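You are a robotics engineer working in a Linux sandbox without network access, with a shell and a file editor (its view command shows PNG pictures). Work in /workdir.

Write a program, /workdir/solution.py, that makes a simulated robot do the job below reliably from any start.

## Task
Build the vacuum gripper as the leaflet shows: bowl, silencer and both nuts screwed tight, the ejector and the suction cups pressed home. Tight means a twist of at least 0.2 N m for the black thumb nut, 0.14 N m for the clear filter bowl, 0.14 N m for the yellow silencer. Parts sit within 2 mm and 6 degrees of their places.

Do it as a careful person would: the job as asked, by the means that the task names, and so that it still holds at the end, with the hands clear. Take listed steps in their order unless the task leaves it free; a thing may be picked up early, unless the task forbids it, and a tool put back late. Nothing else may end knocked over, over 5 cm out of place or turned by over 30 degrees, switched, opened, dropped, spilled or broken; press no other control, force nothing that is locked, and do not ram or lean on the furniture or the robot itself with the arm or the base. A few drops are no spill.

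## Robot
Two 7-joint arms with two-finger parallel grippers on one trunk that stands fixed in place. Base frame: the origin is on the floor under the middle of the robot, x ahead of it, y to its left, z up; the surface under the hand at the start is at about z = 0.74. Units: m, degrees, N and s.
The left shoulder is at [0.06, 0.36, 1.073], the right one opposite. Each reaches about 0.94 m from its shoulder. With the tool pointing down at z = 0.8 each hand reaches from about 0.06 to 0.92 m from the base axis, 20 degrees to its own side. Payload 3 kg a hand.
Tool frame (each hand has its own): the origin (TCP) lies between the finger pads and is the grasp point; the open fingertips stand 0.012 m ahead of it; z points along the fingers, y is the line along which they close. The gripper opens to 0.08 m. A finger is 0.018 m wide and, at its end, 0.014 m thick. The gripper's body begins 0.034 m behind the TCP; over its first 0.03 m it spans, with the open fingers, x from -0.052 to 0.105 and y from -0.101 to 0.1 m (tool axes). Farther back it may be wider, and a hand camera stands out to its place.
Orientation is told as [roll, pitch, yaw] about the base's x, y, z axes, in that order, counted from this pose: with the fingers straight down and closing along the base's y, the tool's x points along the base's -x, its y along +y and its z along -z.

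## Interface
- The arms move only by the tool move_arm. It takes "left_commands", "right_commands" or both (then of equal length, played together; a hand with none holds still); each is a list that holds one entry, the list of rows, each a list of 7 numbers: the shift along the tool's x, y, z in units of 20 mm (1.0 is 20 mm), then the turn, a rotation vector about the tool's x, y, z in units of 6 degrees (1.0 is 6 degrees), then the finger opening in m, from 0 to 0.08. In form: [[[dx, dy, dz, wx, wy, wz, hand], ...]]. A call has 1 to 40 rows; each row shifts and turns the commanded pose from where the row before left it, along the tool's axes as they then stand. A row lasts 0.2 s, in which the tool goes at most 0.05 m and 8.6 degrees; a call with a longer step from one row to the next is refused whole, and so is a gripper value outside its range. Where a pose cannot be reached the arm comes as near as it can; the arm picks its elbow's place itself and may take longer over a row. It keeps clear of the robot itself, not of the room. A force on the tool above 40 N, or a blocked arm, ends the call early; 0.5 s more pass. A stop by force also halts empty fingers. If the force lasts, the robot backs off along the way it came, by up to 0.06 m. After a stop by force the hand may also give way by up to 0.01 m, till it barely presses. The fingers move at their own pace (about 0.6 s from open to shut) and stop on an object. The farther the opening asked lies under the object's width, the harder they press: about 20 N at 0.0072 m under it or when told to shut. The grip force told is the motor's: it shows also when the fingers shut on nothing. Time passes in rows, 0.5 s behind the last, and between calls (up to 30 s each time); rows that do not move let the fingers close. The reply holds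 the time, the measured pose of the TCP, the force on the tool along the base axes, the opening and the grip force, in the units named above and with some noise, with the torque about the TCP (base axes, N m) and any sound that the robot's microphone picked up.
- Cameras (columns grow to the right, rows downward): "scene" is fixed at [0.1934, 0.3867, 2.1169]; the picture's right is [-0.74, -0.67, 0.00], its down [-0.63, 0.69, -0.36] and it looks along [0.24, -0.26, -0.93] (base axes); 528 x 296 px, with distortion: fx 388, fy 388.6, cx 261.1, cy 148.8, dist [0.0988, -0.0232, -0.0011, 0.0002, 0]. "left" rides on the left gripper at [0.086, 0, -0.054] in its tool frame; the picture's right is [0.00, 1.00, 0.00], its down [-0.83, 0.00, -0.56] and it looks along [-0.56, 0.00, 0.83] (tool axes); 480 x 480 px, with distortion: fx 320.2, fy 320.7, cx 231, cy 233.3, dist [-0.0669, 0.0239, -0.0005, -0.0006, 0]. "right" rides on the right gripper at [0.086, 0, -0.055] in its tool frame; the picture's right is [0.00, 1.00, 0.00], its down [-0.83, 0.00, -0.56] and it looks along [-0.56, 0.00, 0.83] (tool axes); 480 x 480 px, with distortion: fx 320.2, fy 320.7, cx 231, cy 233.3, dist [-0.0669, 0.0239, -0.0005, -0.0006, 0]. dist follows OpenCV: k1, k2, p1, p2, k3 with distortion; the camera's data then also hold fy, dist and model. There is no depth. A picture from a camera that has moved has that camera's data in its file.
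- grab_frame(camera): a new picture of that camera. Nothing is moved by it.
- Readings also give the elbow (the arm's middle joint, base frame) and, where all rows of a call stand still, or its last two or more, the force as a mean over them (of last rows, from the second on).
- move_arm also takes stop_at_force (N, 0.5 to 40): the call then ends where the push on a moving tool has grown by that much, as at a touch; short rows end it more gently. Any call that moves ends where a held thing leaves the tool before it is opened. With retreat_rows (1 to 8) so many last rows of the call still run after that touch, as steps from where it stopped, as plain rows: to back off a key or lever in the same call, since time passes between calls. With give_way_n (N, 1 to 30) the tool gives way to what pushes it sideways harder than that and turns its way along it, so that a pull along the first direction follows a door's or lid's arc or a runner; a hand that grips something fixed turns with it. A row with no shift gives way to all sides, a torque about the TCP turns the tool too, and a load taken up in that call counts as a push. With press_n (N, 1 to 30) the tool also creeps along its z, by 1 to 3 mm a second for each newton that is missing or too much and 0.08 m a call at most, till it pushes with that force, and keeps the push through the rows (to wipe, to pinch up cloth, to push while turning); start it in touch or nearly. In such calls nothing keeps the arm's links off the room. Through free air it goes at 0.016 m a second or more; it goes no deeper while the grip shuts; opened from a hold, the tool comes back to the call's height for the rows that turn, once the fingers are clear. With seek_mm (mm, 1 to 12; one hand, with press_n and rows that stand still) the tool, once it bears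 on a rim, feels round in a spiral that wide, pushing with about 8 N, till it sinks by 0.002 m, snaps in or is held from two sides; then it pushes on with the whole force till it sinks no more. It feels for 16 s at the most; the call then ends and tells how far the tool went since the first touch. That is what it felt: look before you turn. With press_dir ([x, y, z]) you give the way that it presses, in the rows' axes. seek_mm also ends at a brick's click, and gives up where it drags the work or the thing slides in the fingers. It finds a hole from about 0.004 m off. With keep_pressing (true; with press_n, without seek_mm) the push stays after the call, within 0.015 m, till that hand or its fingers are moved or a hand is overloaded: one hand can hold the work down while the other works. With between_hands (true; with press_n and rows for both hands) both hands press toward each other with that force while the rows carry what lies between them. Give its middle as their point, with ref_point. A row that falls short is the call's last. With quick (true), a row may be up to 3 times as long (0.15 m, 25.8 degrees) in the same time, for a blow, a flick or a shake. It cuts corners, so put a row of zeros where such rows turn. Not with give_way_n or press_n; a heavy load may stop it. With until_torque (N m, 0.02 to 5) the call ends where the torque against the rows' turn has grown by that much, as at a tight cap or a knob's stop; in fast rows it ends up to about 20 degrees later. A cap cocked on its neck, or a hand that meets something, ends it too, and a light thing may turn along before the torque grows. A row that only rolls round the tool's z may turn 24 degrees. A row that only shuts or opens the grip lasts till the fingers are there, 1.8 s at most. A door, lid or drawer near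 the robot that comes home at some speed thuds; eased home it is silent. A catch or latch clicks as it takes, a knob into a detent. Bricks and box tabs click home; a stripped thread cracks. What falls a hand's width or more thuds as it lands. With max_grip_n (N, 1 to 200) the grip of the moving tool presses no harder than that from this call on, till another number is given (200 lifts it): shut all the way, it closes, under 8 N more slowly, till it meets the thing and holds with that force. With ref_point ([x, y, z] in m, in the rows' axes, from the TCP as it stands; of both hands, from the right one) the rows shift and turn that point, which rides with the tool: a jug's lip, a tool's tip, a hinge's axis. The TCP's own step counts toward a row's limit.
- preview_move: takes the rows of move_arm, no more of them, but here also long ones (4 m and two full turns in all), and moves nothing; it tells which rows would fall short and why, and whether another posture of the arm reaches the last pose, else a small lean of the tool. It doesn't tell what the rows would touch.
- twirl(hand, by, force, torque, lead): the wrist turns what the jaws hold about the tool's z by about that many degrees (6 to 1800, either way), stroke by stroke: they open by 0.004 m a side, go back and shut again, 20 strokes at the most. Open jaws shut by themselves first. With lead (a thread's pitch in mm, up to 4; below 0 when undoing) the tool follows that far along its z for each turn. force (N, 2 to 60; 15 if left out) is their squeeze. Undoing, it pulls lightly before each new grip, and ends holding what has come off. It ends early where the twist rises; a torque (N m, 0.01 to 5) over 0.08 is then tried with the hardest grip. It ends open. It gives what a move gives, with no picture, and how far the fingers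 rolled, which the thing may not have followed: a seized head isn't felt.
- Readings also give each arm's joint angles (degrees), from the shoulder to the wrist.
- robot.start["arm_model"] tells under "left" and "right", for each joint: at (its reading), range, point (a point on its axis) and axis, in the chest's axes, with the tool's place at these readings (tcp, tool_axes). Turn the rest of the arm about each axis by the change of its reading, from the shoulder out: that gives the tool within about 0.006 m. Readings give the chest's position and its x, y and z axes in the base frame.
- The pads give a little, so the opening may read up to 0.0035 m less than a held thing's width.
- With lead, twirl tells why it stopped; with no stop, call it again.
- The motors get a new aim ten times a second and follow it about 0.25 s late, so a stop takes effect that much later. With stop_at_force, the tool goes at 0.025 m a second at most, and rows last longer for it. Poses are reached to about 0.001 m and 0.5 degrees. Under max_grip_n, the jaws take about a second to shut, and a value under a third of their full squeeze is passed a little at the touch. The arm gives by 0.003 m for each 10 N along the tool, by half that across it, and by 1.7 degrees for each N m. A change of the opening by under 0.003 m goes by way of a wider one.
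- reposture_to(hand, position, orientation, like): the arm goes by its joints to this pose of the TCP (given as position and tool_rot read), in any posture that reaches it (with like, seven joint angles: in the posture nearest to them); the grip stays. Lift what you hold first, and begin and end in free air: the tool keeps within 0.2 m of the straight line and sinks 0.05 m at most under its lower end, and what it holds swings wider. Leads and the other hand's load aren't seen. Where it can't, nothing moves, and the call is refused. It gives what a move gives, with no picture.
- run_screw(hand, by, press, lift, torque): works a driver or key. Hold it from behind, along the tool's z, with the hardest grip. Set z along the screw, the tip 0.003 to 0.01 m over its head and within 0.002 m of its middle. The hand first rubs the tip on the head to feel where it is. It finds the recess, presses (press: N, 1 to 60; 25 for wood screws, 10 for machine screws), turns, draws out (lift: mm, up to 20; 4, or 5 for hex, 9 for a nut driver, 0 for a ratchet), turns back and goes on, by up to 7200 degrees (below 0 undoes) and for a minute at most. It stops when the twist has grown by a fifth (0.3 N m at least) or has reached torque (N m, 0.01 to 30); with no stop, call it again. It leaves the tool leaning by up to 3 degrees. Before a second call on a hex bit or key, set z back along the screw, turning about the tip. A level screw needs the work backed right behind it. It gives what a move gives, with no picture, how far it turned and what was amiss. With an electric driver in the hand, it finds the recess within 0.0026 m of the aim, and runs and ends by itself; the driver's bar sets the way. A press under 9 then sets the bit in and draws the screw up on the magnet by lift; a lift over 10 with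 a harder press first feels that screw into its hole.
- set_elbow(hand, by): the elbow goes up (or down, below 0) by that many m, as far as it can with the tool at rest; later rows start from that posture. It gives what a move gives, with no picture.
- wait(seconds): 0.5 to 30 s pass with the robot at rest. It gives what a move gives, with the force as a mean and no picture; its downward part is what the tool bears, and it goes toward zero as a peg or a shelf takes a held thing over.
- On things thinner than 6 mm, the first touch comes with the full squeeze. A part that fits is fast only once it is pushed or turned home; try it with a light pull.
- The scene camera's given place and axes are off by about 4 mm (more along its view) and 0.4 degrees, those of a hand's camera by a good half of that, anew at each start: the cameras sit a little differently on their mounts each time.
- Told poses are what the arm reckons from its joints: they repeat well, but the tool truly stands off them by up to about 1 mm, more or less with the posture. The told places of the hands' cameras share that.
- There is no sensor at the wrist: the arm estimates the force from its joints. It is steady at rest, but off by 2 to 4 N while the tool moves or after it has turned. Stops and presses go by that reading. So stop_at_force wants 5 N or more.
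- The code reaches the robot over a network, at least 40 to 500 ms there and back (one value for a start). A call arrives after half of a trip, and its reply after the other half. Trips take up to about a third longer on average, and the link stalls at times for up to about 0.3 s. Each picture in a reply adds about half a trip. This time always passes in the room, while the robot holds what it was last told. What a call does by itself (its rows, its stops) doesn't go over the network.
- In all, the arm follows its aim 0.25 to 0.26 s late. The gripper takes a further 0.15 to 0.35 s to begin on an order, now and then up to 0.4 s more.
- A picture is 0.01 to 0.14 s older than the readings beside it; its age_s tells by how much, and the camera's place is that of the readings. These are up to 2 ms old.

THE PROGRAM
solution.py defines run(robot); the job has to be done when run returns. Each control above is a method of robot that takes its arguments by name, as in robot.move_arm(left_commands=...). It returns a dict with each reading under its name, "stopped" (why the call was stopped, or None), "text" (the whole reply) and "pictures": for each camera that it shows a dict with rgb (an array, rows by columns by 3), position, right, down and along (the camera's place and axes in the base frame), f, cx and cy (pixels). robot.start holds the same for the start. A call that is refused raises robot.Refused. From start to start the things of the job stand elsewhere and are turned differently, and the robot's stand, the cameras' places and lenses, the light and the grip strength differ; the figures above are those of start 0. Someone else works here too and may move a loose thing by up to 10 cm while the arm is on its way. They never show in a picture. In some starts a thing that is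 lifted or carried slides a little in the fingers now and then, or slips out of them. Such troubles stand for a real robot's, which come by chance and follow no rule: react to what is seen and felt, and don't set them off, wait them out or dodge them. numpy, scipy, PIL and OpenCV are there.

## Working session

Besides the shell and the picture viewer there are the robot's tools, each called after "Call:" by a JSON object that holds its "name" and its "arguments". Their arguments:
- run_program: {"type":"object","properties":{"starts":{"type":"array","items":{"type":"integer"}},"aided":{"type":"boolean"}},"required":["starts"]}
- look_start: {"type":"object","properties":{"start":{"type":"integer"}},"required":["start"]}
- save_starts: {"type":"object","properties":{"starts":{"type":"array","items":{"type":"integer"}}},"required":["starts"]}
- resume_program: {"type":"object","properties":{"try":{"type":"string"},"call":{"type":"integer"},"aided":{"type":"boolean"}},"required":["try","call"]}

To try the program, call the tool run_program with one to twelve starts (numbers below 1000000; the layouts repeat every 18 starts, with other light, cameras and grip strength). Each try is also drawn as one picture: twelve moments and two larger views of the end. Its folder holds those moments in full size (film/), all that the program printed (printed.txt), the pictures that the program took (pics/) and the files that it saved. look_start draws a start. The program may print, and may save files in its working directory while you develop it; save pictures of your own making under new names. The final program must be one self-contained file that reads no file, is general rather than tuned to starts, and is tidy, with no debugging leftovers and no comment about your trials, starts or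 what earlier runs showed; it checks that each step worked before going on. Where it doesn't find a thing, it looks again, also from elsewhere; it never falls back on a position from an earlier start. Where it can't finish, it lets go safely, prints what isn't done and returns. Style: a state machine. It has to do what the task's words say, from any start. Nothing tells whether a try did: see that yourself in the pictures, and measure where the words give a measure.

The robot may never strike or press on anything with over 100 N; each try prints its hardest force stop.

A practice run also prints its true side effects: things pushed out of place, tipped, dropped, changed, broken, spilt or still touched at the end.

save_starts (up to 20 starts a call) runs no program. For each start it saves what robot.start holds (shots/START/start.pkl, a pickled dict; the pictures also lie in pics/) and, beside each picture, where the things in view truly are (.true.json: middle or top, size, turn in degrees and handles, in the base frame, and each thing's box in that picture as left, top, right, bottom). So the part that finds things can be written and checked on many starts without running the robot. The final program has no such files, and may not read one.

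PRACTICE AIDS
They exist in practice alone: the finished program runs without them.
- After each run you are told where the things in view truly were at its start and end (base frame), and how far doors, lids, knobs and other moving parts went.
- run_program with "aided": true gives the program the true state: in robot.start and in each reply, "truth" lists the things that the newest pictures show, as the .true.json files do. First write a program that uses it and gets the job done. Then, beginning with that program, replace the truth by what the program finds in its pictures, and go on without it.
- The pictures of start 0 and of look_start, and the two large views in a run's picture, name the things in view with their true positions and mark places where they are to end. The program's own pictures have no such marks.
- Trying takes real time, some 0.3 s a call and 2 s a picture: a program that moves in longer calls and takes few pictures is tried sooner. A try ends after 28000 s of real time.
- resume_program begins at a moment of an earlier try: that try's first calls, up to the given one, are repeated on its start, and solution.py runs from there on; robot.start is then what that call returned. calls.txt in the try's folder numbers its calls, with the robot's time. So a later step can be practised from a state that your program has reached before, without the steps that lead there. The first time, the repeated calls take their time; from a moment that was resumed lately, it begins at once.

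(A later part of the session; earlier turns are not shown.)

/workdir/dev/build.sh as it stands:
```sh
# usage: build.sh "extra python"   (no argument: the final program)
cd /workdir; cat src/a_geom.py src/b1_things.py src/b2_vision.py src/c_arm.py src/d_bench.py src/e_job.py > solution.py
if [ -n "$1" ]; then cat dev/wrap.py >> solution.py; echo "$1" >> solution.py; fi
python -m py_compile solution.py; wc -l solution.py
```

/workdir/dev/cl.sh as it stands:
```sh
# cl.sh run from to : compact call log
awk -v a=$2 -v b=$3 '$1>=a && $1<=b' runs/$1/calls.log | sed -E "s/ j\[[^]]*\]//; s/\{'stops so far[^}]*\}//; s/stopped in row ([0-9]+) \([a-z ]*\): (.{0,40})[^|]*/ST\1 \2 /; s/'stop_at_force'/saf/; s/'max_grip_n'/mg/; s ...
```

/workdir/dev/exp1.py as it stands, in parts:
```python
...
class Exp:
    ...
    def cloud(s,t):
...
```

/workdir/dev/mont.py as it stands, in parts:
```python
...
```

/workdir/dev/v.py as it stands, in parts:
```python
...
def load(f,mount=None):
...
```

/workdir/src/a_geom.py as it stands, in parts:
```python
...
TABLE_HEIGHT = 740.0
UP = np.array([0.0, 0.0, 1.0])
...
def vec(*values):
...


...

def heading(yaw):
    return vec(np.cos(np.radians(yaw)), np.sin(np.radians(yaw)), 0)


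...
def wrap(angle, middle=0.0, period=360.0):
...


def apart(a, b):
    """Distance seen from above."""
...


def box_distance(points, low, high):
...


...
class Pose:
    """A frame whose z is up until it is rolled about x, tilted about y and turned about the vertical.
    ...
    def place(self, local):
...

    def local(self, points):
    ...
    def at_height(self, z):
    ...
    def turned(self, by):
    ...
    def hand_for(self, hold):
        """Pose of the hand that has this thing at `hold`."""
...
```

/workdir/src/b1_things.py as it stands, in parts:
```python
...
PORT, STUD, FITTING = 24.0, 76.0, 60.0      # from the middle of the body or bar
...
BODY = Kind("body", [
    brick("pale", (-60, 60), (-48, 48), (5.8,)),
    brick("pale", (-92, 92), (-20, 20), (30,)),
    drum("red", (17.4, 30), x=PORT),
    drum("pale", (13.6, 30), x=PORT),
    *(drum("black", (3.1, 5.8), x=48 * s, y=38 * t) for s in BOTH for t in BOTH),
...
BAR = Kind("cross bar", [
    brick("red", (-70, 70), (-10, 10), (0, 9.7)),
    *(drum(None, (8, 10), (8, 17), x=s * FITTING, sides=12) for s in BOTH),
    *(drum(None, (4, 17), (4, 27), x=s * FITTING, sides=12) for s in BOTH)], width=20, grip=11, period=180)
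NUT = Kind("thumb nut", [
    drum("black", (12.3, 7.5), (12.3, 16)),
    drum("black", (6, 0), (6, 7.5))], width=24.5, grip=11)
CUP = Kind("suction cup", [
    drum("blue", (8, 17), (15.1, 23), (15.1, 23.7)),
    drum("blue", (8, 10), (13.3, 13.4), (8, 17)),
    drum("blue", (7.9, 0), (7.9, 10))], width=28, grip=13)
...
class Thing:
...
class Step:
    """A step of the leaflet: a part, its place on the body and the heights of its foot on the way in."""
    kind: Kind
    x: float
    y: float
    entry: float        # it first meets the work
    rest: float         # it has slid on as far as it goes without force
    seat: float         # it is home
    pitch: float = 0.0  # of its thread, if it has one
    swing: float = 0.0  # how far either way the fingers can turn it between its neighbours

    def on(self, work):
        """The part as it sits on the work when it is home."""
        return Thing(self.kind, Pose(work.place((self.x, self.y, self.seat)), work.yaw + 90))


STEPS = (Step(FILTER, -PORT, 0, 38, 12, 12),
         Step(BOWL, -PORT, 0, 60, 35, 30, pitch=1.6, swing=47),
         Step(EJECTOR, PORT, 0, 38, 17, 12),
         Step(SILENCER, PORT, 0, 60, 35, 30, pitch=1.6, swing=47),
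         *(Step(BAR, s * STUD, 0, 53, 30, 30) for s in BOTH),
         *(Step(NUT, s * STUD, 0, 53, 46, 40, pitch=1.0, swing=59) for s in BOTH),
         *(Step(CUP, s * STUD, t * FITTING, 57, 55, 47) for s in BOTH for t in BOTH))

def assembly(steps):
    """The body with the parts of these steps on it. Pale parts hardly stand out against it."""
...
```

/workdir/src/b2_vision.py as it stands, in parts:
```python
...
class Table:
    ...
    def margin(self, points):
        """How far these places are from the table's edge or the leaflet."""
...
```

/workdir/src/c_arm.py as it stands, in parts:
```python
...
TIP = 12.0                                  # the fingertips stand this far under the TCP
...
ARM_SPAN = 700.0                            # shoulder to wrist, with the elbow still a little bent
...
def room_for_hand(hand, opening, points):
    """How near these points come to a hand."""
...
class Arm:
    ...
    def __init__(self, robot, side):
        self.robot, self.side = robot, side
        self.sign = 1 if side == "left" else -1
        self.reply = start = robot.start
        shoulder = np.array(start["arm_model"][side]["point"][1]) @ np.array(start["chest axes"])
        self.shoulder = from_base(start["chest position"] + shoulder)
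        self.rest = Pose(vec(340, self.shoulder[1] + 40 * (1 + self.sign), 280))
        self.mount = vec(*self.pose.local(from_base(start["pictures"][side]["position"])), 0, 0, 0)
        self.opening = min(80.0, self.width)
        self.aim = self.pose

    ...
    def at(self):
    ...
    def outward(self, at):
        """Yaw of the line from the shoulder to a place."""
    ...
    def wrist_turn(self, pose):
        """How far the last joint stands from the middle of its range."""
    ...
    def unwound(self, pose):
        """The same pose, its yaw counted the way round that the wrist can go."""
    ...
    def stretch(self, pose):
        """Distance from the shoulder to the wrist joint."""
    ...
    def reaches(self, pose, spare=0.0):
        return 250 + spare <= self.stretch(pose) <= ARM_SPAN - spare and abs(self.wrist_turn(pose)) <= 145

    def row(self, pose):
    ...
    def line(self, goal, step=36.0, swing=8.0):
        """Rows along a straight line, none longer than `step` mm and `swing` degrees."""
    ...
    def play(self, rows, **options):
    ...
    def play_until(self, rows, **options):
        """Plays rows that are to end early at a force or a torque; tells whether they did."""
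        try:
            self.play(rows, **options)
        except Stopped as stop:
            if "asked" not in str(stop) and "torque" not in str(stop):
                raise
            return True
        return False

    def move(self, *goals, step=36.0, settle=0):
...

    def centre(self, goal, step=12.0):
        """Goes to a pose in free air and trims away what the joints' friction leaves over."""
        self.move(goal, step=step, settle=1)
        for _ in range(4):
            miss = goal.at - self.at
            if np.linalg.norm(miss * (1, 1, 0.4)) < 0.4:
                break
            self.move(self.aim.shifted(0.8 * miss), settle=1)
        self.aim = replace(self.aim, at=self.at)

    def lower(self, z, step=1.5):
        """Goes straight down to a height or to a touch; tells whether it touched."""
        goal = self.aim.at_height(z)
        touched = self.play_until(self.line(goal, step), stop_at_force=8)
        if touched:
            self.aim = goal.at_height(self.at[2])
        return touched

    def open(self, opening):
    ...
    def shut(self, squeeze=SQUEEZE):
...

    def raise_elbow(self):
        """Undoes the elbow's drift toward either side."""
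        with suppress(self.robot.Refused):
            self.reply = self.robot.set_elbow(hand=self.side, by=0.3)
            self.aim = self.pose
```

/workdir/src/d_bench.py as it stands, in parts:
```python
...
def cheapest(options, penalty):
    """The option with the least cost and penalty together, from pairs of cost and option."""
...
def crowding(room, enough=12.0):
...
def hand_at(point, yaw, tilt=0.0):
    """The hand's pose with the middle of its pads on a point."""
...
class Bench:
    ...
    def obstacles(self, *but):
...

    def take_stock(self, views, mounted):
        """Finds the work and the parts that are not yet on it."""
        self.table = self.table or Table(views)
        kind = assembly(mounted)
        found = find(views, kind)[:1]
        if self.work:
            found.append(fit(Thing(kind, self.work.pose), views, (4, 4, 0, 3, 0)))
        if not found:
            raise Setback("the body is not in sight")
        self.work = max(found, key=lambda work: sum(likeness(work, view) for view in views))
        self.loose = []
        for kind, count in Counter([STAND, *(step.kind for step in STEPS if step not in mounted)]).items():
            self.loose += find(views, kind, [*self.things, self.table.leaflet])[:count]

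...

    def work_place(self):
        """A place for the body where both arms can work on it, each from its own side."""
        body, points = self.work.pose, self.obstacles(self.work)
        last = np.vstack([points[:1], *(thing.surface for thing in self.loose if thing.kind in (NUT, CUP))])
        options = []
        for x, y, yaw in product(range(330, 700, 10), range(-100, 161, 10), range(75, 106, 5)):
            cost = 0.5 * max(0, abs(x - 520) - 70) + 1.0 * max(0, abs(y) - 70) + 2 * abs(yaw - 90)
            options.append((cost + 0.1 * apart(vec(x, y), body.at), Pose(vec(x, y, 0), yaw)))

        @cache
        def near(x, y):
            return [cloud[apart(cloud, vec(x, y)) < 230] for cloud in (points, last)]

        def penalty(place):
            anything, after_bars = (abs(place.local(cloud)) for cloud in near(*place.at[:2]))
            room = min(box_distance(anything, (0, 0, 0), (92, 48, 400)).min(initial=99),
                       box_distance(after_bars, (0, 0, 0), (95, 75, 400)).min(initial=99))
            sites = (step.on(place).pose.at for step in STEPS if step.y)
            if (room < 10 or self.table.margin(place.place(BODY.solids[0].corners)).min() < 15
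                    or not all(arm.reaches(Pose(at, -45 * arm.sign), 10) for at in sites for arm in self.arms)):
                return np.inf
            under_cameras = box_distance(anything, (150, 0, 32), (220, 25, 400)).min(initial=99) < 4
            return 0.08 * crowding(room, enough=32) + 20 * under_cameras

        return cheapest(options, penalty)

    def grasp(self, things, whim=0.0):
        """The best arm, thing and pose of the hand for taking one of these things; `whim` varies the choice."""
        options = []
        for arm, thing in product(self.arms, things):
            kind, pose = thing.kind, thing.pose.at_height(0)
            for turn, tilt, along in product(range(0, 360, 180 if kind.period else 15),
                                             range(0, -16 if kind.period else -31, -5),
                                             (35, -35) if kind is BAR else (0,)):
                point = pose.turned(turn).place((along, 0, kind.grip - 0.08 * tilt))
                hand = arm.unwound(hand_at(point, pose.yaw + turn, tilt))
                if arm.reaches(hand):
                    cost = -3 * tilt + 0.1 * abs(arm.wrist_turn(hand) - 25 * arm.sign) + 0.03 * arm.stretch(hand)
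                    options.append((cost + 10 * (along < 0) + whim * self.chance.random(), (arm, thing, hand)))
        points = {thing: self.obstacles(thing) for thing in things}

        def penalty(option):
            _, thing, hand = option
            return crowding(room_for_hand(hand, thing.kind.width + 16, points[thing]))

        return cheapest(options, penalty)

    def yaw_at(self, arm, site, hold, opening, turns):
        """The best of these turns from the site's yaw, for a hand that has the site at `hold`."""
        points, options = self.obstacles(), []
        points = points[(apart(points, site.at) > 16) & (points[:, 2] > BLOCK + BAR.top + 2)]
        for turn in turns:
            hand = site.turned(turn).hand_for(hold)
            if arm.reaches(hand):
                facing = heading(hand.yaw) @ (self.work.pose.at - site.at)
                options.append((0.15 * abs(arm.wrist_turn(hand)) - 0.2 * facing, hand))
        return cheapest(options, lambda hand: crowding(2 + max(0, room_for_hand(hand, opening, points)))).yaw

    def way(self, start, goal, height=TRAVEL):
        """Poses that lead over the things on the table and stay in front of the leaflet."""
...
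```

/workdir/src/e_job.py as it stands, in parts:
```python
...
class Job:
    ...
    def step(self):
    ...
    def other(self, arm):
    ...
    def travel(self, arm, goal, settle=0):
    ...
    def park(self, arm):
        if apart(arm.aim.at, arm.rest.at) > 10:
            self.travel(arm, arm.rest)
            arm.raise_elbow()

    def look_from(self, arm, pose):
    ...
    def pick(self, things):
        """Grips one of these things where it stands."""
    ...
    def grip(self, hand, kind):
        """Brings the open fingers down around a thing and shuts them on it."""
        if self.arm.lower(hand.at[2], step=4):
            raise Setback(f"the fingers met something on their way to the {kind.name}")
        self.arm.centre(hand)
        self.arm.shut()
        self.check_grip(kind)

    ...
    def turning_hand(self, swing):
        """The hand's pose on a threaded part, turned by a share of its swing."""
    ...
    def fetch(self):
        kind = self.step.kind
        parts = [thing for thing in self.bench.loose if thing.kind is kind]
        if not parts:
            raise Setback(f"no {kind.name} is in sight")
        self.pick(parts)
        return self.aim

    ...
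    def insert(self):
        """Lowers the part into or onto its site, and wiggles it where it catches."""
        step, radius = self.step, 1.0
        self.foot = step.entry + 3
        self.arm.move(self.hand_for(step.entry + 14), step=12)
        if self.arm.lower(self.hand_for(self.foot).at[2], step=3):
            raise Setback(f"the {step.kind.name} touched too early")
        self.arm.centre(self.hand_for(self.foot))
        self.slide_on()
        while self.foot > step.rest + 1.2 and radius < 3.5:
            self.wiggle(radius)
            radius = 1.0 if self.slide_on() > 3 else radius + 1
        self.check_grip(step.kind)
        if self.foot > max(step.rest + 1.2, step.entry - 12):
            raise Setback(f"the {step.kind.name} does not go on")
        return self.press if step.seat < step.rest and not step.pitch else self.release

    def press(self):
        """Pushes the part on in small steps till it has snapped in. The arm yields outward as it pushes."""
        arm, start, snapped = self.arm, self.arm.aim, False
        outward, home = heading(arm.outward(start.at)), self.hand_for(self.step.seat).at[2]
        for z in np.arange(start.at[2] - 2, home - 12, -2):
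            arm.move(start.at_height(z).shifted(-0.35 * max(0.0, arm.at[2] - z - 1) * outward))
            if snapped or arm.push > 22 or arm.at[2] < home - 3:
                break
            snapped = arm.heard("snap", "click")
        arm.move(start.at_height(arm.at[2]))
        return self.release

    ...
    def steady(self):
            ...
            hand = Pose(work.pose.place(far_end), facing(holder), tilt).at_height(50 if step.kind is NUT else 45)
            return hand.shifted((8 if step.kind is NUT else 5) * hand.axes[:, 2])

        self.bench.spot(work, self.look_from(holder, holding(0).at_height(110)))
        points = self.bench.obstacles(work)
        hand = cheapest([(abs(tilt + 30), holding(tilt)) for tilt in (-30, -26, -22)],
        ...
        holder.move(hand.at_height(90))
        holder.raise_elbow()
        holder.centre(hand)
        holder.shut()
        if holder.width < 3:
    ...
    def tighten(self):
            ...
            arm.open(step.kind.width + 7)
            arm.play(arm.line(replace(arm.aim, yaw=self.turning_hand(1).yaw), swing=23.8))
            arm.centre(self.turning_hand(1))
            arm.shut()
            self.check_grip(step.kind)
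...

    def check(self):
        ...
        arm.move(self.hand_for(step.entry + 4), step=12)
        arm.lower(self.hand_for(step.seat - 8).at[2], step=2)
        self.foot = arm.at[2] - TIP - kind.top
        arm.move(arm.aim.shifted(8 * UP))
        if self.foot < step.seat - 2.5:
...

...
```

```bash
cd /workdir; cat runs/020*/calls.log | grep -o "stopped in row.*" | sed -E 's/\|.*//; s/[0-9.]+/N/g' | sort | uniq -c | sort -rn | head; grep -h Setback runs/020*/printed.txt | sed -E 's/[0-9.]+/N/g' | cut -c1-260 | sort | uniq -c | sort -rn | head -20; grep -n " press " runs/020_start55/calls.log | head -1; sh dev/cl.sh 020_start55 0 400 230 | grep -E " (press|insert) " | sed -n 1,70p
```

```text
     40 stopped in row N (left hand): the force on the tool changed by as much as was asked; the commanded pose now lies on the row's line, as far along as t 
     26 stopped in row N (right hand): the force on the tool changed by as much as was asked; the commanded pose now lies on the row's line, as far along as  
     18 stopped in row N (left hand): the force on the tool changed by as much as was asked; the commanded pose now lies on the row's line, as far along as th 
     12 stopped in row N (right hand): the force on the tool changed by as much as was asked; the commanded pose now lies on the row's line, as far along as t 
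      6 stopped in row N (right hand): the arm was blocked (forearm on something outside); the commanded pose is now the measured one 
      2 stopped in row N (right hand): the arm was blocked; the commanded pose is now the measured one 
      1 stopped in row N (left hand): the force on the tool passed its limit at N N (the readings are from after the stop); the commanded pose is now the me 
     14 Setback in fetch: the suction cup is not where it was
     12 Setback in insert: the suction cup touched too early
     11 Setback in check: the suction cup is not on the work
      6 Setback in survey: stopped in row N (right hand): the arm was blocked (forearm on something outside); the commanded pose is now the measured one
      3 Setback in fetch: row N (row N: the arm would meet the other arm; short by N m and N degrees)
      3 Setback in aim: there is no room or no reach for the next move
      2 Setback in survey: stopped in row N (right hand): the arm was blocked; the commanded pose is now the measured one
      2 Setback in fetch: there is no room or no reach for the next move
      2 Setback in fetch: the filter bowl is not where it was
      1 Setback in insert: stopped in row N (left hand): the force on the tool passed its limit at N N (the readings are from after the stop); the commanded pose is now the measured one
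      1 Setback in fetch: the suction cup is not in the fingers
133:174 303.1 press move l n1  at[340.1  20.5  59.6] rot[-0.2, -0.1, -91.0] F[-0.7, -0.3, 6.4] Tz0.13 w11.1 g27 j[-78 -24 136 144  45  23 -73] {'stops so far': '1, the hardest at 40 N'}  | part-tcp[  0.9   3.5 -18.6] foot 17 yaw 33 tilt 1 body[341.  48.] -91
67 125.6 insert l n4 at[341.8 53.5 96.7] rot[0.0, -0.3, -94.5] F[2.2, -0.4, -1.3] Tz-0.15 w11.1 g27 | [ -0.8 -0.5 -20.7] foot 52 yaw 26 tilt 0 body[340. 30.] -94
68 127.1 insert l n4 {saf: 8} at[341.7 53.6 86.1] rot[0.0, -0.3, -94.5] F[-0.4, -0.5, 0.2] Tz-0.08 w11.1 g27 | [ 0.3 -0.6 -20.1] foot 42 yaw 26 tilt 0 body[340. 30.] -94
69 128.1 insert l n2 at[341.7 53.8 86.1] rot[0.0, -0.3, -94.4] F[0.5, -0.7, -0.1] Tz-0.02 w11.1 g27 | [ 0.3 0.2 -20.1] foot 42 yaw 26 tilt 0 body[340. 30.] -94
70 129.1 insert l n2 at[341.9 53.5 85.3] rot[0.0, -0.3, -94.5] F[-0.6, -0.9, -0.1] Tz-0.12 w11.1 g27 | [ 0.1 0.5 -20.3] foot 41 yaw 26 tilt 0 body[340. 30.] -94
71 130.9 insert l n22 {saf: 8} at[342.1 53.4 80.3] rot[0.0, -0.2, -94.4] F[-0.3, 0.1, -0.9] Tz-0.07 w11.1 g27 ST6 changed by as much | [ -0.1 0.6 -20.3] foot 36 yaw 26 tilt 0 body[340. 30.] -94
72 133.8 insert l n11 at[342. 53.1 79. ] rot[-0.3, -0.4, -94.1] F[-2.0, -1.9, -0.4] Tz0.02 w11.1 g27 | [ 0. -0.1 -20. ] foot 35 yaw 26 tilt 0 body[340. 29.] -94
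73 137.9 insert l n18 {saf: 8} at[342.1 53.1 56.2] rot[-0.2, -0.4, -94.1] F[1.6, 4.0, 0.2] Tz0.12 w11.1 g27 ST17 changed by as much | [ -0.1 -0.1 -20.2] foot 12 yaw 26 tilt 0 body[340. 29.] -94
93 165.9 insert l n2 at[341.1 52.5 106.5] rot[-0.2, -0.4, -94.0] F[2.7, -0.9, 2.3] Tz-0.25 w25.7 g27 | [ -0.1 1.5 -14.5] foot 74 yaw 23 tilt 0 body[340. 29.] -94
94 167.3 insert l n4 {saf: 8} at[340.9 52.5 95.3] rot[-0.2, -0.4, -94.0] F[-0.6, 1.4, 0.0] Tz0.14 w25.7 g27 | [ 0.1 0.5 -14.3] foot 63 yaw 23 tilt 0 body[340. 29.] -94
95 168.4 insert l n2 at[340.9 52.7 95.3] rot[-0.2, -0.4, -94.0] F[-0.6, 0.3, -0.7] Tz0.19 w25.7 g27 | [ 0.1 1.3 -14.3] foot 63 yaw 23 tilt 0 body[340. 29.] -94
96 169.4 insert l n2 at[341.1 51.5 95. ] rot[-0.2, -0.4, -94.0] F[-0.4, 0.5, -1.5] Tz0.28 w25.7 g27 | [ -0.1 1.5 -14. ] foot 63 yaw 23 tilt 0 body[340. 29.] -94
97 170.4 insert l n2 at[341.1 51.6 95. ] rot[-0.2, -0.4, -94.0] F[-1.2, 0.0, -1.0] Tz0.28 w25.7 g27 | [ -0.1 1.4 -14. ] foot 63 yaw 23 tilt 0 body[340. 29.] -94
98 171.4 insert l n2 at[342.3 51.7 95.1] rot[-0.2, -0.4, -94.0] F[-0.6, 1.4, 0.5] Tz0.22 w25.7 g27 | [ -0.3 1.3 -14.1] foot 63 yaw 23 tilt 0 body[340. 29.] -94
99 172.4 insert l n2 at[341. 52.6 94.9] rot[-0.2, -0.4, -94.0] F[-0.8, 0.8, -0.3] Tz0.13 w25.7 g27 | [ 0. 1.4 -13.9] foot 63 yaw 23 tilt 0 body[340. 29.] -94
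100 177.2 insert l n22 {saf: 8} at[341.5 52.5 66.6] rot[-0.1, -0.3, -94.0] F[-1.2, 2.1, -2.2] Tz0.08 w25.7 g27 ST21 passed its limit a | [ -0.5 1.5 -13.6] foot 35 yaw 23 tilt 0 body[339. 30.] -94
145 254.4 insert l n2 at[342.3 69.9 106.4] rot[-0.3, 0.2, -90.9] F[1.4, 0.1, -3.5] Tz-0.15 w25.7 g27 | [ -0.3 1.1 -13.4] foot 75 yaw -6 tilt 0 body[341. 47.] -91
146 255.8 insert l n4 {saf: 8} at[342.6 69.7 95.2] rot[-0.3, 0.2, -90.9] F[0.2, 0.1, 3.1] Tz0.17 w25.7 g27 | [ -0.6 1.3 -13.2] foot 64 yaw -6 tilt 0 body[341. 47.] -91
147 256.9 insert l n2 at[342.5 69.8 95.2] rot[-0.3, 0.2, -90.9] F[-0.2, 0.5, 2.1] Tz0.07 w25.7 g27 | [ -0.5 1.2 -13.2] foot 64 yaw -6 tilt 0 body[341. 47.] -91
148 257.9 insert l n2 at[341.6 69.5 94.4] rot[-0.3, 0.2, -90.9] F[-0.6, -0.3, 2.6] Tz0.07 w25.7 g27 | [ -0.6 1.5 -13.4] foot 63 yaw -6 tilt 0 body[341. 47.] -91
149 259.1 insert l n2 at[341.6 69.5 94.4] rot[-0.3, 0.2, -90.9] F[0.1, 0.6, 2.7] Tz0.05 w25.7 g27 | [ -0.6 1.5 -13.4] foot 63 yaw -6 tilt 0 body[341. 47.] -91
150 260.2 insert l n2 at[342.9 68.7 93.9] rot[-0.3, 0.2, -90.9] F[-1.5, 1.5, 0.5] Tz-0.02 w25.7 g26 | [ -0.9 1.3 -12.9] foot 63 yaw -6 tilt 0 body[341. 47.] -91
151 261.2 insert l n2 at[341.8 69.7 94.2] rot[-0.3, 0.2, -90.9] F[-0.8, 1.0, 0.6] Tz-0.1 w25.7 g27 | [ -0.8 1.3 -13.2] foot 63 yaw -6 tilt 0 body[341. 47.] -91
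152 266.1 insert l n22 {saf: 8} at[341.7 69.6 66.1] rot[-0.3, 0.2, -90.8] F[0.6, 2.2, 2.1] Tz0.2 w25.7 g27 ST21 changed by as much | [ -0.7 1.4 -13.1] foot 35 yaw -6 tilt 0 body[341. 47.] -91
169 294.4 insert l n4 at[340.4 20.8 96.2] rot[-0.3, 0.0, -91.0] F[0.0, -0.3, -0.4] Tz-0.3 w11.1 g27 | [ 0.6 3.2 -19.2] foot 53 yaw 33 tilt 1 body[341. 47.] -91
170 295.8 insert l n4 {saf: 8} at[340.6 20.3 85.4] rot[-0.2, 0.1, -91.0] F[-0.5, 1.2, -0.3] Tz0.05 w11.1 g27 | [ 0.4 3.7 -18.4] foot 43 yaw 33 tilt 1 body[341. 47.] -91
171 296.9 insert l n2 at[340.5 20.4 85.4] rot[-0.3, 0.1, -91.0] F[-0.4, 0.3, -1.2] Tz0.04 w11.1 g27 | [ 0.5 3.6 -18.4] foot 43 yaw 33 tilt 1 body[341. 47.] -91
172 297.9 insert l n2 at[340.5 20.5 84.4] rot[-0.3, 0.1, -91.0] F[0.2, 0.5, -0.7] Tz0.04 w11.1 g27 | [ 0.5 3.5 -18.4] foot 42 yaw 33 tilt 1 body[341. 47.] -91
173 302.3 insert l n19 {saf: 8} at[340.1 20.4 59.6] rot[-0.3, 0.1, -91.0] F[0.5, 2.0, 1.9] Tz0.12 w11.1 g27 ST19 changed by as much | [ 0.9 3.6 -18.6] foot 17 yaw 33 tilt 0 body[341. 48.] -91
174 303.1 press l n1 at[340.1 20.5 59.6] rot[-0.2, -0.1, -91.0] F[-0.7, -0.3, 6.4] Tz0.13 w11.1 g27 | [ 0.9 3.5 -18.6] foot 17 yaw 33 tilt 1 body[341. 48.] -91
175 304.0 press l n1 at[340.1 20.7 58.8] rot[-0.2, -0.1, -91.0] F[-2.0, -0.2, 10.8] Tz0.1 w11.1 g26 | [ 0.9 3.3 -18.8] foot 16 yaw 33 tilt 1 body[341. 48.] -91
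176 304.9 press l n1 at[340.2 20.7 56.9] rot[-0.2, -0.3, -91.1] F[-0.9, -2.9, 7.8] Tz-0.03 w11.1 g27 | [ 0.8 3.3 -18.9] foot 14 yaw 33 tilt 1 body[341. 48.] -91
177 305.7 press l n1 at[340.1 20.6 55.2] rot[-0.2, -0.3, -91.0] F[0.3, -3.4, 7.7] Tz0.03 w11.1 g27 {'heard': 'snap', 'stops so far': '1, the hardest at 40 N'} | [ 0.9 3.4 -18.2] foot 12 yaw 33 tilt 1 body[341. 48.] -91
178 306.5 press l n1 at[339.9 20.9 54.5] rot[-0.2, -0.3, -91.0] F[-1.3, -2.1, 12.0] Tz0.01 w11.1 g27 | [ 1.1 3.1 -18.5] foot 12 yaw 33 tilt 1 body[341. 48.] -91
179 307.4 press l n1 at[339.9 20.8 54.5] rot[-0.3, 0.0, -91.0] F[-1.1, 0.8, -0.5] Tz0.05 w11.1 g27 | [ 1.1 3.2 -18.5] foot 12 yaw 33 tilt 1 body[341. 48.] -91
198 339.8 insert r n2 at[339.8 23.5 114.6] rot[-0.1, -0.1, 104.0] F[-2.9, -3.4, 2.3] Tz-0.06 w25.4 g26 | [ 0.2 0.5 -17.6] foot 74 yaw -114 tilt 0 body[341. 48.] -91
199 341.2 insert r n4 {saf: 8} at[340.4 23.5 103.6] rot[0.0, -0.1, 104.0] F[0.4, 1.3, 0.4] Tz0.02 w25.4 g27 | [ 0.6 -0.5 -17.6] foot 63 yaw -114 tilt 0 body[341. 48.] -91
200 342.3 insert r n2 at[340.5 23.3 103.6] rot[0.0, -0.1, 104.0] F[0.5, 1.5, -0.2] Tz0.06 w25.4 g27 | [ 0.5 -0.3 -17.6] foot 63 yaw -114 tilt 0 body[341. 48.] -91
201 347.4 insert r n22 {saf: 8} at[340.5 23.2 75.3] rot[-0.1, -0.1, 104.0] F[1.1, -1.1, 2.7] Tz-0.06 w25.4 g27 ST22 changed by as much | [ -0.5 -0.2 -17.3] foot 35 yaw -114 tilt 0 body[341. 47.] -91
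225 387.8 insert l n3 at[306.2 122.2 81. ] rot[-0.1, 0.0, 179.0] F[6.9, 0.2, -4.2] Tz-0.37 w19.4 g27 | [34.8 0.8 -2. ] foot 66 yaw -90 tilt 0 body[341. 47.] -91
226 389.2 insert l n4 {saf: 8} at[306. 121.9 70.5] rot[-0.1, 0.0, 179.0] F[-1.0, -1.1, -0.1] Tz0.17 w19.4 g27 | [34. 1.1 -1.5] foot 55 yaw -90 tilt 0 body[341. 47.] -91
227 390.2 insert l n2 at[306. 122. 70.2] rot[-0.1, 0.0, 179.0] F[-1.3, -0.4, -0.1] Tz0.1 w19.4 g27 | [34. 1. -1.2] foot 55 yaw -90 tilt 0 body[341. 47.] -91
228 391.2 insert l n2 at[307.2 122.4 70.9] rot[-0.1, 0.0, 179.0] F[-1.6, -1.5, -0.2] Tz-0.05 w19.4 g27 | [33.8 0.6 -1.9] foot 56 yaw -90 tilt 0 body[341. 47.] -91
229 392.2 insert l n2 at[305.9 122.2 70.6] rot[-0.1, 0.0, 179.0] F[-1.7, -0.6, -1.7] Tz0.07 w19.4 g27 | [34.1 0.8 -1.6] foot 55 yaw -90 tilt 0 body[341. 47.] -91
230 393.2 insert l n2 at[306.2 123. 70.9] rot[-0.2, 0.0, 179.0] F[-1.3, -1.1, -2.2] Tz0.11 w19.4 g27 | [34.8 1. -1.9] foot 55 yaw -90 tilt 0 body[341. 47.] -91
231 394.3 insert l n2 at[306.3 122.9 70.9] rot[-0.1, 0.0, 179.0] F[-0.7, -2.1, -1.9] Tz0.07 w19.4 g27 | [34.7 1.1 -1.9] foot 56 yaw -90 tilt 0 body[341. 47.] -91
232 398.8 insert l n21 {saf: 8} at[307. 122.6 44.9] rot[-0.2, 0.0, 179.0] F[0.1, 1.4, 1.6] Tz-0.09 w19.4 g27 ST20 changed by as much | [34. 0.4 -0.9] foot 30 yaw -90 tilt 0 body[341. 47.] -91
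253 440.3 insert l n3 at[302.9 -30.1 80.4] rot[0.0, 0.0, 178.8] F[6.1, -0.8, -3.4] Tz-0.51 w19.4 g26 | [37.1 1.1 -0.4] foot 66 yaw 89 tilt 0 body[341. 47.] -91
254 441.8 insert l n4 {saf: 8} at[303.2 -30. 70. ] rot[0.0, 0.0, 178.8] F[0.5, 1.0, -1.1] Tz0.05 w19.4 g27 | [36.8 1. -1. ] foot 56 yaw 89 tilt 0 body[341. 47.] -91
255 442.8 insert l n2 at[303.2 -29.9 69.7] rot[0.0, 0.0, 178.8] F[1.3, 0.8, -0.7] Tz-0.02 w19.4 g28 | [36.8 0.9 -0.7] foot 55 yaw 89 tilt 0 body[341. 47.] -91
256 443.8 insert l n2 at[303.5 -31. 70.2] rot[0.0, 0.0, 178.8] F[-0.7, 1.2, -2.0] Tz-0.04 w19.4 g27 | [37.5 1. -0.2] foot 56 yaw 89 tilt 0 body[341. 47.] -91
257 444.9 insert l n2 at[304.4 -30.8 70.3] rot[0.0, 0.0, 178.8] F[-1.3, 0.3, -0.8] Tz-0.13 w19.4 g27 | [36.6 1.8 -0.3] foot 56 yaw 89 tilt 0 body[341. 47.] -91
258 445.9 insert l n2 at[304.4 -30.8 70.3] rot[0.0, 0.0, 178.8] F[-0.8, 0.7, -0.4] Tz-0.15 w19.4 g27 | [36.6 1.8 -0.3] foot 56 yaw 89 tilt 0 body[341. 47.] -91
259 447.0 insert l n2 at[304.1 -29.9 69.9] rot[0.0, 0.0, 178.8] F[-0.3, -0.7, -1.3] Tz0.11 w19.4 g27 | [36.9 0.9 -0.9] foot 56 yaw 89 tilt 0 body[341. 47.] -91
260 448.7 insert l n20 {saf: 8} at[303.6 -30.5 65.8] rot[0.1, 0.1, 178.8] F[-0.2, 1.7, -0.4] Tz-0.07 w19.4 g27 ST6 changed by as much | [37.4 1.5 -0.8] foot 52 yaw 89 tilt 0 body[341. 47.] -90
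261 451.5 insert l n11 at[303.7 -29.9 64.6] rot[0.0, 0.0, 179.0] F[0.2, 0.0, -1.1] Tz-0.07 w19.4 g27 | [37.3 1.9 -0.6] foot 50 yaw 90 tilt 0 body[341. 47.] -90
262 455.5 insert l n17 {saf: 8} at[303.9 -30.7 43.9] rot[0.0, 0.0, 179.1] F[-0.5, 0.6, 1.9] Tz0.01 w19.4 g28 ST17 changed by as much | [37.1 1.7 0.1] foot 30 yaw 90 tilt 0 body[341. 47.] -90
282 490.6 insert l n3 at[340. 121.4 81.6] rot[0.1, 0.0, -90.0] F[1.1, -0.1, -0.7] Tz-0.39 w24.0 g27 | [ 0. 1.6 -6.6] foot 67 yaw -158 tilt 0 body[341. 47.] -90
283 492.0 insert l n4 {saf: 8} at[340. 121.2 70.1] rot[0.1, 0.1, -90.0] F[-0.4, -0.4, -0.3] Tz0.11 w24.0 g28 | [ 1. 1.8 -6.1] foot 56 yaw -158 tilt 0 body[341. 47.] -90
284 493.0 insert l n2 at[339.9 121.2 70.1] rot[0.0, 0.1, -90.0] F[-0.2, -0.1, -0.1] Tz0.13 w24.0 g27 | [ 0.1 1.8 -6.1] foot 56 yaw -158 tilt 0 body[341. 47.] -90
285 495.3 insert l n9 {saf: 8} at[340. 121.3 60. ] rot[0.0, 0.0, -90.0] F[1.8, 0.7, 1.5] Tz0.17 w24.0 g27 ST8 changed by as much | [ 0. 1.7 -6. ] foot 46 yaw -158 tilt 0 body[341. 47.] -90
302 526.2 insert l n3 at[340.7 -29.3 81.6] rot[0.1, 0.0, 119.9] F[3.6, 1.5, -1.4] Tz-0.31 w24.3 g27 | [ 0.3 2.3 -6.6] foot 67 yaw 174 tilt 0 body[341. 47.] -90
303 527.6 insert l n4 {saf: 8} at[340.6 -29.5 70.7] rot[0.1, 0.0, 119.8] F[-1.0, -0.3, 0.0] Tz0.19 w24.3 g27 | [ 0.4 2.5 -6.7] foot 56 yaw 174 tilt 0 body[341. 47.] -90
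304 528.7 insert l n2 at[340.6 -29.4 70.7] rot[0.1, 0.0, 119.9] F[-0.6, -1.2, -0.4] Tz0.18 w24.3 g27 | [ 0.4 2.4 -6.7] foot 56 yaw 174 tilt 0 body[341. 47.] -90
305 529.7 insert l n2 at[339.6 -29.4 70.8] rot[0.1, 0.0, 119.9] F[-0.8, -1.3, 1.8] Tz0.21 w24.3 g27 | [ 0.4 2.4 -6.8] foot 56 yaw 174 tilt 0 body[341. 47.] -90
306 530.8 insert l n2 at[341.1 -30.2 70.6] rot[0.1, 0.0, 119.9] F[-1.5, 0.4, -1.6] Tz0.11 w24.3 g27 | [-0.1 2.2 -6.6] foot 56 yaw 174 tilt 0 body[341. 47.] -90
307 531.8 insert l n2 at[340.2 -29.7 70.5] rot[0.1, 0.0, 119.9] F[-0.4, -0.1, 0.0] Tz0.01 w24.3 g27 | [ 0.8 1.7 -6.5] foot 56 yaw 174 tilt 0 body[341. 47.] -90
308 534.5 insert l n10 {saf: 8} at[340.6 -30.2 60.5] rot[0.1, 0.0, 119.9] F[-0.6, -0.4, 0.5] Tz0.23 w24.3 g27 ST10 changed by as much | [ 0.4 2.2 -6.5] foot 46 yaw 174 tilt 0 body[341. 48.] -90
```

```bash
cd /workdir; python - <<'E'
import re
def sub(f,a,b,n=1):
    s=open(f).read(); assert s.count(a)>=1,(f,a); open(f,'w').write(s.replace(a,b) if n==0 else s.replace(a,b,n))
A='src/c_arm.py'; J='src/e_job.py'; B='src/d_bench.py'; T='src/b1_things.py'
sub(A,"self.rest = Pose(vec(340, self.shoulder[1] + 40 * (1 + self.sign), 280))","self.rest = Pose(vec(370, self.shoulder[1] + 40 * (1 + self.sign), 330))")
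sub(A,"""        return 250 + spare <= self.stretch(pose) <= ARM_SPAN - spare and abs(self.wrist_turn(pose)) <= 145
""","""        return 225 + spare <= self.stretch(pose) <= ARM_SPAN - spare and abs(self.wrist_turn(pose)) <= 145

    def strain(self, pose):
        \"\"\"A cost for awkward poses. With the wrist turned far, the arm swings its elbow out.\"\"\"
        turn = abs(self.wrist_turn(pose))
        return 0.1 * turn + max(0.0, turn - 100) + 0.03 * self.stretch(pose)
""")
s=open(A).read()
i=s.index("    def centre("); j=s.index("    def lower(")
s=s[:i]+s[j:]
i=s.index("    def raise_elbow(")
s=s[:i]+'''    def go_to_rest(self):
        """Goes there by the joints, which also sets the elbow upright again."""
        turn = -self.sign * self.outward(self.rest.at)
        try:
            self.reply = self.robot.reposture_to(hand=self.side, position=to_base(self.rest.at), orientation=[0, 0, 0],
                                                 like=[turn, -45, 0, 155, 0, 70, turn])
        except self.robot.Refused:
            return self.move(self.rest)
        self.aim = self.pose
'''
open(A,'w').write(s)
sub(A,'''if "asked" not in str(stop) and "torque" not in str(stop):''','''if "force" not in str(stop) and "torque" not in str(stop):''')
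sub(A,'''        if touched:
            self.aim''','''        if touched and "asked" in self.reply["stopped"]:
            self.aim''')
sub('src/a_geom.py','''def heading(''','''def to_base(place):
    return [float(value) for value in (place + TABLE_HEIGHT * UP) / 1000]


def heading(''')
sub(B,"""                if arm.reaches(hand):
                    cost = -3 * tilt + 0.1 * abs(arm.wrist_turn(hand) - 25 * arm.sign) + 0.03 * arm.stretch(hand)
""","""                if self.allows(arm, hand):
                    cost = -3 * tilt + arm.strain(hand)
""")
sub(B,"0.15 * abs(arm.wrist_turn(hand)) - 0.2 * facing","arm.strain(hand) - 0.2 * facing")
sub(B,"""    def take_stock(""","""    def allows(self, arm, hand):
        \"\"\"Whether an arm gets to a pose while the other one rests.\"\"\"
        return arm.reaches(hand) and all(other is arm or apart(hand.at, other.rest.at) > 200 for other in self.arms)

    def take_stock(""")
sub(J,"""            self.travel(arm, arm.rest)
            arm.raise_elbow()
""","""            arm.move(*self.bench.way(arm.aim, arm.rest, height=190)[:2])
            arm.go_to_rest()
""")
sub(J,"self.arm.centre(hand)\n        self.arm.shut()","self.arm.shut()")
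sub(J,"        self.arm.centre(self.hand_for(self.foot))\n","")
sub(J,"""        holder.raise_elbow()
        holder.centre(hand)
""","""        holder.move(hand, step=10)
""")
sub(J,"""            arm.play(arm.line(replace(arm.aim, yaw=self.turning_hand(1).yaw), swing=23.8))
            arm.centre(self.turning_hand(1))
""","""            arm.play(arm.line(self.turning_hand(1), swing=23.8))
""")
sub(J,"""        self.pick(parts)
        return self.aim""","""        self.park(self.arm)
        self.pick(parts)
        return self.aim""")
sub(J,"""        for z in np.arange(start.at[2] - 2, home - 12, -2):""","""        for z in np.arange(start.at[2] - 2, home - 12 - 2 * self.step.give, -2):""")
sub(J,"if snapped or arm.push > 22 or arm.at[2] < home - 3:","if snapped or arm.push > 22 or arm.at[2] < home - 3 - 2 * self.step.give:")
sub(J,"""        arm.lower(self.hand_for(step.seat - 8).at[2], step=2)
        self.foot = arm.at[2] - TIP - kind.top
""","""        arm.lower(self.hand_for(step.seat - step.give - 6).at[2], step=2)
        self.foot = arm.at[2] - TIP - kind.top + step.give
""")
sub(T,"""between its neighbours
""","""between its neighbours
    give: float = 0.0   # how far it yields to a light push
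""")
sub(T,"t * FITTING, 57, 55, 47)","t * FITTING, 57, 48, 47, give=4.3)")
E
cat > dev/ed.py <<'E'
def sub(f,a,b,n=1):
    s=open(f).read(); assert s.count(a)>=1,(f,a); open(f,'w').write(s.replace(a,b) if n==0 else s.replace(a,b,n))
def cut(f,a,b,new):
    s=open(f).read(); i=s.index(a); j=s.index(b,i+1) if b else len(s); open(f,'w').write(s[:i]+new+s[j:])
G='/workdir/src/a_geom.py'; A='/workdir/src/c_arm.py'; J='/workdir/src/e_job.py'; B='/workdir/src/d_bench.py'; T='/workdir/src/b1_things.py'; V='/workdir/src/b2_vision.py'; W='/workdir/dev/wrap.py'
E
sh dev/build.sh "SCREW=True; SKIP=True"; grep -n "centre(" src/*.py; python dev/t9.py 18 19 20 21 34
```

```text
1322 solution.py
0 n13 place [400.  70.] 90 | L0>-90 R0>90 R0>105 R0>105 L0>0 L0>0 L0>-135 L0>-75 R0>105 R0>75 L0>-105 R0>15 | 1.2 0.7 1.1
1 n13 place [380. 110.] 90 | L0>-90 R0>105 L0>-75 R0>105 L0>0 L0>0 L0>-135 L0>-75 R0>105 L0>0 L-10>-105 L-5(7)>-90 | 1.3 1.8 1.8
2 n13 place [420. 110.] 90 | L0>-75 R0>90 L0>-75 R0>105 L0>0 L0>0 L0>-45 L0>-75 R0>105 R0>75 R0>-165 R-5(11)>15 | 1.2 1.2 1.3
3 n13 place [370.  70.] 90 | R0>90 R0>90 R0>105 L0>-90 L0>0 L0>0 L0>-135 L0>-75 L0>-180 R0>75 R0>-165 R0>15 | 1.3 1.5 1.3Traceback (most recent call last):
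  File "/workdir/dev/t9.py", line 19, in <module>
    a,t,h=B.grasp([t for t in B.loose if t.kind is st.kind]); room=room_for_hand(h,t.kind.width+16,B.obstacles(t))
          ~~~~~~~^^^^^^^^^^^^^^^^^^^^^^^^^^^^^^^^^^^^^^^^^^^
  File "/workdir/src/d_bench.py", line 134, in grasp
    return cheapest(options, penalty)
  File "/workdir/src/d_bench.py", line 17, in cheapest
    raise Setback("there is no room or no reach for the next move")
Setback: there is no room or no reach for the next move
```

```bash
cd /workdir; V=-v python dev/t9.py 34 2>&1 | cut -c1-150 | head -14; python - <<'E'
exec(open('dev/v.py').read())
v=[load(f) for f in sorted(glob.glob('runs/01[34]_start34/s??.pkl'))]
seen={}
for x in v:
    for t in x.d['truth']: seen[(t['name'],tuple(np.round(t['centre'],2)))]=t
for t in seen.values(): print(t['name'],t['centre'],t['yaw'])
E
```

```text
0 right Pose(at=array([ 637.97, -376.67,   44.  ]), yaw=np.float64(47.28816385739778), tilt=0, roll=0.0) [(np.float64(95.60376548604125), np.float64(3
1 right Pose(at=array([ 753.94, -132.21,   32.  ]), yaw=np.float64(19.874603476822443), tilt=0, roll=0.0) [(np.float64(95.60376548604125), np.float64(
2 right Pose(at=array([534.76, -28.39,  44.  ]), yaw=np.float64(87.11722015795203), tilt=0, roll=0.0) [(np.float64(90.61646852175659), np.float64(345.
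3 right Pose(at=array([ 684.3 , -319.03,   40.  ]), yaw=np.float64(48.444120840916334), tilt=0, roll=0.0) [(np.float64(90.61646852175659), np.float64(
4 right Pose(at=array([649.95,   7.47,  15.  ]), yaw=np.float64(94.26408079258373), tilt=0, roll=0.0) [(np.float64(98.67850407903649), np.float64(259.
Traceback (most recent call last):
  File "/workdir/dev/t9.py", line 19, in <module>
    a,t,h=B.grasp([t for t in B.loose if t.kind is st.kind]); room=room_for_hand(h,t.kind.width+16,B.obstacles(t))
          ~~~~~~~^^^^^^^^^^^^^^^^^^^^^^^^^^^^^^^^^^^^^^^^^^^
  File "/workdir/src/d_bench.py", line 134, in grasp
    return cheapest(options, penalty)
  File "/workdir/src/d_bench.py", line 17, in cheapest
    raise Setback("there is no room or no reach for the next move")
Setback: there is no room or no reach for the next move
silver gripper body [0.673, 0.263, 0.766] -4.0
red cross bar [0.653, -0.027, 0.753] -176.0
red cross bar [0.443, -0.028, 0.753] -158.0
white filter element [0.639, -0.376, 0.764] 86.0
black thumb nut [0.51, 0.165, 0.748] -161.0
black thumb nut [0.384, 0.258, 0.748] -107.0
blue suction cup [0.563, -0.268, 0.752] -6.0
blue suction cup [0.596, -0.056, 0.752] -158.0
blue suction cup [0.455, -0.214, 0.752] 41.0
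blue suction cup [0.648, -0.142, 0.752] -52.0
red ejector cartridge [0.537, -0.026, 0.764] 159.0
clear filter bowl [0.754, -0.132, 0.758] 178.0
yellow silencer [0.685, -0.319, 0.763] 130.0
black cartridge stand [0.555, -0.16, 0.749] -90.0
leaflet [0.894, -0.019, 0.873] -91.0
```

```bash
cd /workdir; python - <<'E'
exec(open('dev/ed.py').read())
cut(B,"    def work_place(","    def yaw_at(",'''    def work_place(self):
        """A place for the body where both arms can work on it, each from its own side."""
        body, points = self.work.pose, self.obstacles(self.work)
        last = np.vstack([points[:1], *(thing.surface for thing in self.loose if thing.kind in (NUT, CUP))])
        with_bars = Thing(assembly(STEPS[:6]), Pose(vec(0, 0, 0))).surface
        bar_hands = [[hand for _, (_, _, hand) in self.grasps([bar]) if hand.tilt == 0]
                     for bar in self.loose if bar.kind is BAR]
        options = []
        for x, y, yaw in product(range(330, 700, 10), range(-100, 161, 10), range(75, 106, 5)):
            cost = 0.5 * max(0, abs(x - 520) - 70) + 1.0 * max(0, abs(y) - 70) + 2 * abs(yaw - 90)
            options.append((cost + 0.1 * apart(vec(x, y), body.at), Pose(vec(x, y, 0), yaw)))

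        @cache
        def near(x, y):
            return [cloud[apart(cloud, vec(x, y)) < 230] for cloud in (points, last)]

        def penalty(place):
            anything, after_bars = (abs(place.local(cloud)) for cloud in near(*place.at[:2]))
            room = min(box_distance(anything, (0, 0, 0), (92, 48, 400)).min(initial=99),
                       box_distance(after_bars, (0, 0, 0), (95, 75, 400)).min(initial=99))
            sites = (step.on(place).pose.at for step in STEPS if step.y)
            if (room < 10 or self.table.margin(place.place(BODY.solids[0].corners)).min() < 15
                    or not all(arm.reaches(Pose(at, -45 * arm.sign), 30) for at in sites for arm in self.arms)):
                return np.inf
            tall = place.place(with_bars[with_bars[:, 2] > 40])
            at_bars = min((max((room_for_hand(hand, 36, tall) for hand in hands), default=99) for hands in bar_hands),
                          default=99)
            under_cameras = box_distance(anything, (150, 0, 32), (220, 25, 400)).min(initial=99) < 4
            return 0.08 * crowding(room, enough=32) + crowding(at_bars) + 20 * under_cameras

        return cheapest(options, penalty)

    def grasps(self, things):
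        """The arms and poses of the hand that can take one of these things, each with its cost."""
        for arm, thing in product(self.arms, things):
            kind, pose = thing.kind, thing.pose.at_height(0)
            for turn, tilt, along in product(range(0, 360, 180 if kind.period else 15),
                                             range(0, -16 if kind.period else -31, -5),
                                             (35, -35) if kind is BAR else (0,)):
                point = pose.turned(turn).place((along, 0, kind.grip - 0.08 * tilt))
                hand = arm.unwound(hand_at(point, pose.yaw + turn, tilt))
                if self.allows(arm, hand):
                    yield arm.strain(hand) - 3 * tilt + 10 * (along < 0), (arm, thing, hand)

    def grasp(self, things, whim=0.0):
        """The best arm, thing and pose of the hand for taking one of these things; `whim` varies the choice."""
        points = {thing: self.obstacles(thing) for thing in things}

        def penalty(option):
            _, thing, hand = option
            return crowding(room_for_hand(hand, thing.kind.width + 16, points[thing]))

        return cheapest([(cost + whim * self.chance.random(), grasp) for cost, grasp in self.grasps(things)], penalty)

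''')
E
python dev/t9.py $(seq 18 35)
```

```text
0 n13 place [400.  70.] 90 | L0>-90 R0>90 R0>105 R0>105 L0>0 L0>0 L0>-135 L0>-75 R0>105 R0>75 L0>-105 R0>15 | 1.3 0.9 1.1
1 n13 place [340.  30.] 85 | L0>-95 R0>100 L0>-95 R0>100 L0>-5 L0>-5 L0>-140 L0>-95 R0>100 L0>-5 L0>-110 L-10>-80 | 1.4 1.9 1.2
2 n13 place [420. 110.] 90 | L0>-75 R0>90 L0>-75 R0>105 L0>0 L0>0 L0>-45 L0>-75 R0>105 R0>75 R0>-165 R-5(11)>15 | 1.3 1.3 1.3
3 n13 place [370.  60.] 90 | R0>90 R0>90 R0>105 L0>-90 L0>0 L0>0 L0>-135 L0>-90 L0>-180 R0>75 R0>-165 R0>15 | 1.3 1.6 1.3
4 n13 place [430.  70.] 90 | L0(11)>-90 L0>-90 R0>90 R0>90 L0>0 L0>0 L0>-45 L0(11)>-75 R0>105 R0>75 L0>-105 L0(11)>-75 | 1.4 0.3 1.2
5 n13 place [500.  70.] 90 | R0>90 R0>90 R-20>90 R-20>90 L0>0 L0>0 L0>-45 L0>-75 R0>105 R0>75 R0>-180 R0>0 | 1.3 0.2 1.1
6 n13 place [340.  40.] 80 | R0>95 R0>95 L0>-85 R0>110 L0>-10 L0>-10 L0>-145 L0>-85 R0>95 L0>-10 R0>-175 R-5(11)>20 | 1.3 2.0 1.4
7 n13 place [450.  20.] 90 | L0(11)>-90 L0>-90 L0>-90 L0>-90 L0>0 L0>0 L0>-135 L0>-75 L0(10)>-180 L0(9)>0 L-5>-105 R-10>0 | 1.3 0.3 1.2
8 n13 place [470. 150.] 90 | R-5>90 L0>-75 L0>-75 L0>-75 L0>0 L0>0 L0>-45 L0>-75 R0>105 R0>75 R0>-165 R-25>15 | 1.3 1.6 1.1
9 n13 place [530.  90.] 90 | L0>-75 L0>-75 L0>-75 R0>90 L0>0 L0>0 L0>-45 L0>-75 R0>105 R0>75 R0>-180 R0(11)>0 | 1.3 0.5 1.2
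10 n13 place [430.  70.] 90 | L0>-90 R0>90 R0>90 R0>90 L0>0 L0>0 L0>-45 L0>-75 R0(11)>105 R0>75 L0>-105 R0>15 | 1.3 0.5 1.1
11 n13 place [550.  80.] 95 | R0>80 R0>80 R0>95 R0>95 L0>5 L0>5 L0>-40 L0>-70 R0>110 R0>80 R0>-175 R0>5 | 1.3 1.1 1.1
12 n13 place [340. -10.] 90 | R0>90 R0>90 L0>-90 R0>105 L0>0 L0>0 L0>-135 L0>-90 L0>165 R0>75 L0>-105 R0(10)>15 | 1.3 1.6 1.2
13 n13 place [530.  90.] 90 | R0>90 L0>-75 R0>90 R0>90 L0>0 L0>0 L0>-45 L0>-75 R0>105 L0>15 R0>-180 L0>-60 | 1.4 0.5 1.3
14 n13 place [400. -20.] 90 | L0>-90 R0>90 L0>-90 L0>-90 L0>0 L0>0 L0>-135 L0>-90 R0>105 R0>75 L-5>-105 R-10>0 | 1.3 1.0 1.2
15 n13 place [520.  90.] 90 | R0>90 R0>90 L0>-75 R0>90 L0>0 L0>0 L0>-45 L0>-75 R0>105 R0>75 R0>-180 R0>0 | 1.3 0.6 1.2
16 n13 place [340.  30.] 95 | R0>95 R0>95 R0>95 R0>95 L0>-175 R0>5 L0>-130 L0>-85 R0>110 R0>80 R0>-160 R0(11)>20 | 1.2 2.1 1.2
17 n13 place [540.  80.] 90 | L0>-75 L0>-75 L0>-75 R0>90 L0>0 L0>0 L0>-45 L0>-75 R0>105 L0>15 R0>-180 R-5(10)>0 | 1.3 0.6 1.3
```

```bash
cd /workdir; sh dev/build.sh "SCREW=True; SKIP=True"
```

```text
1329 solution.py
```

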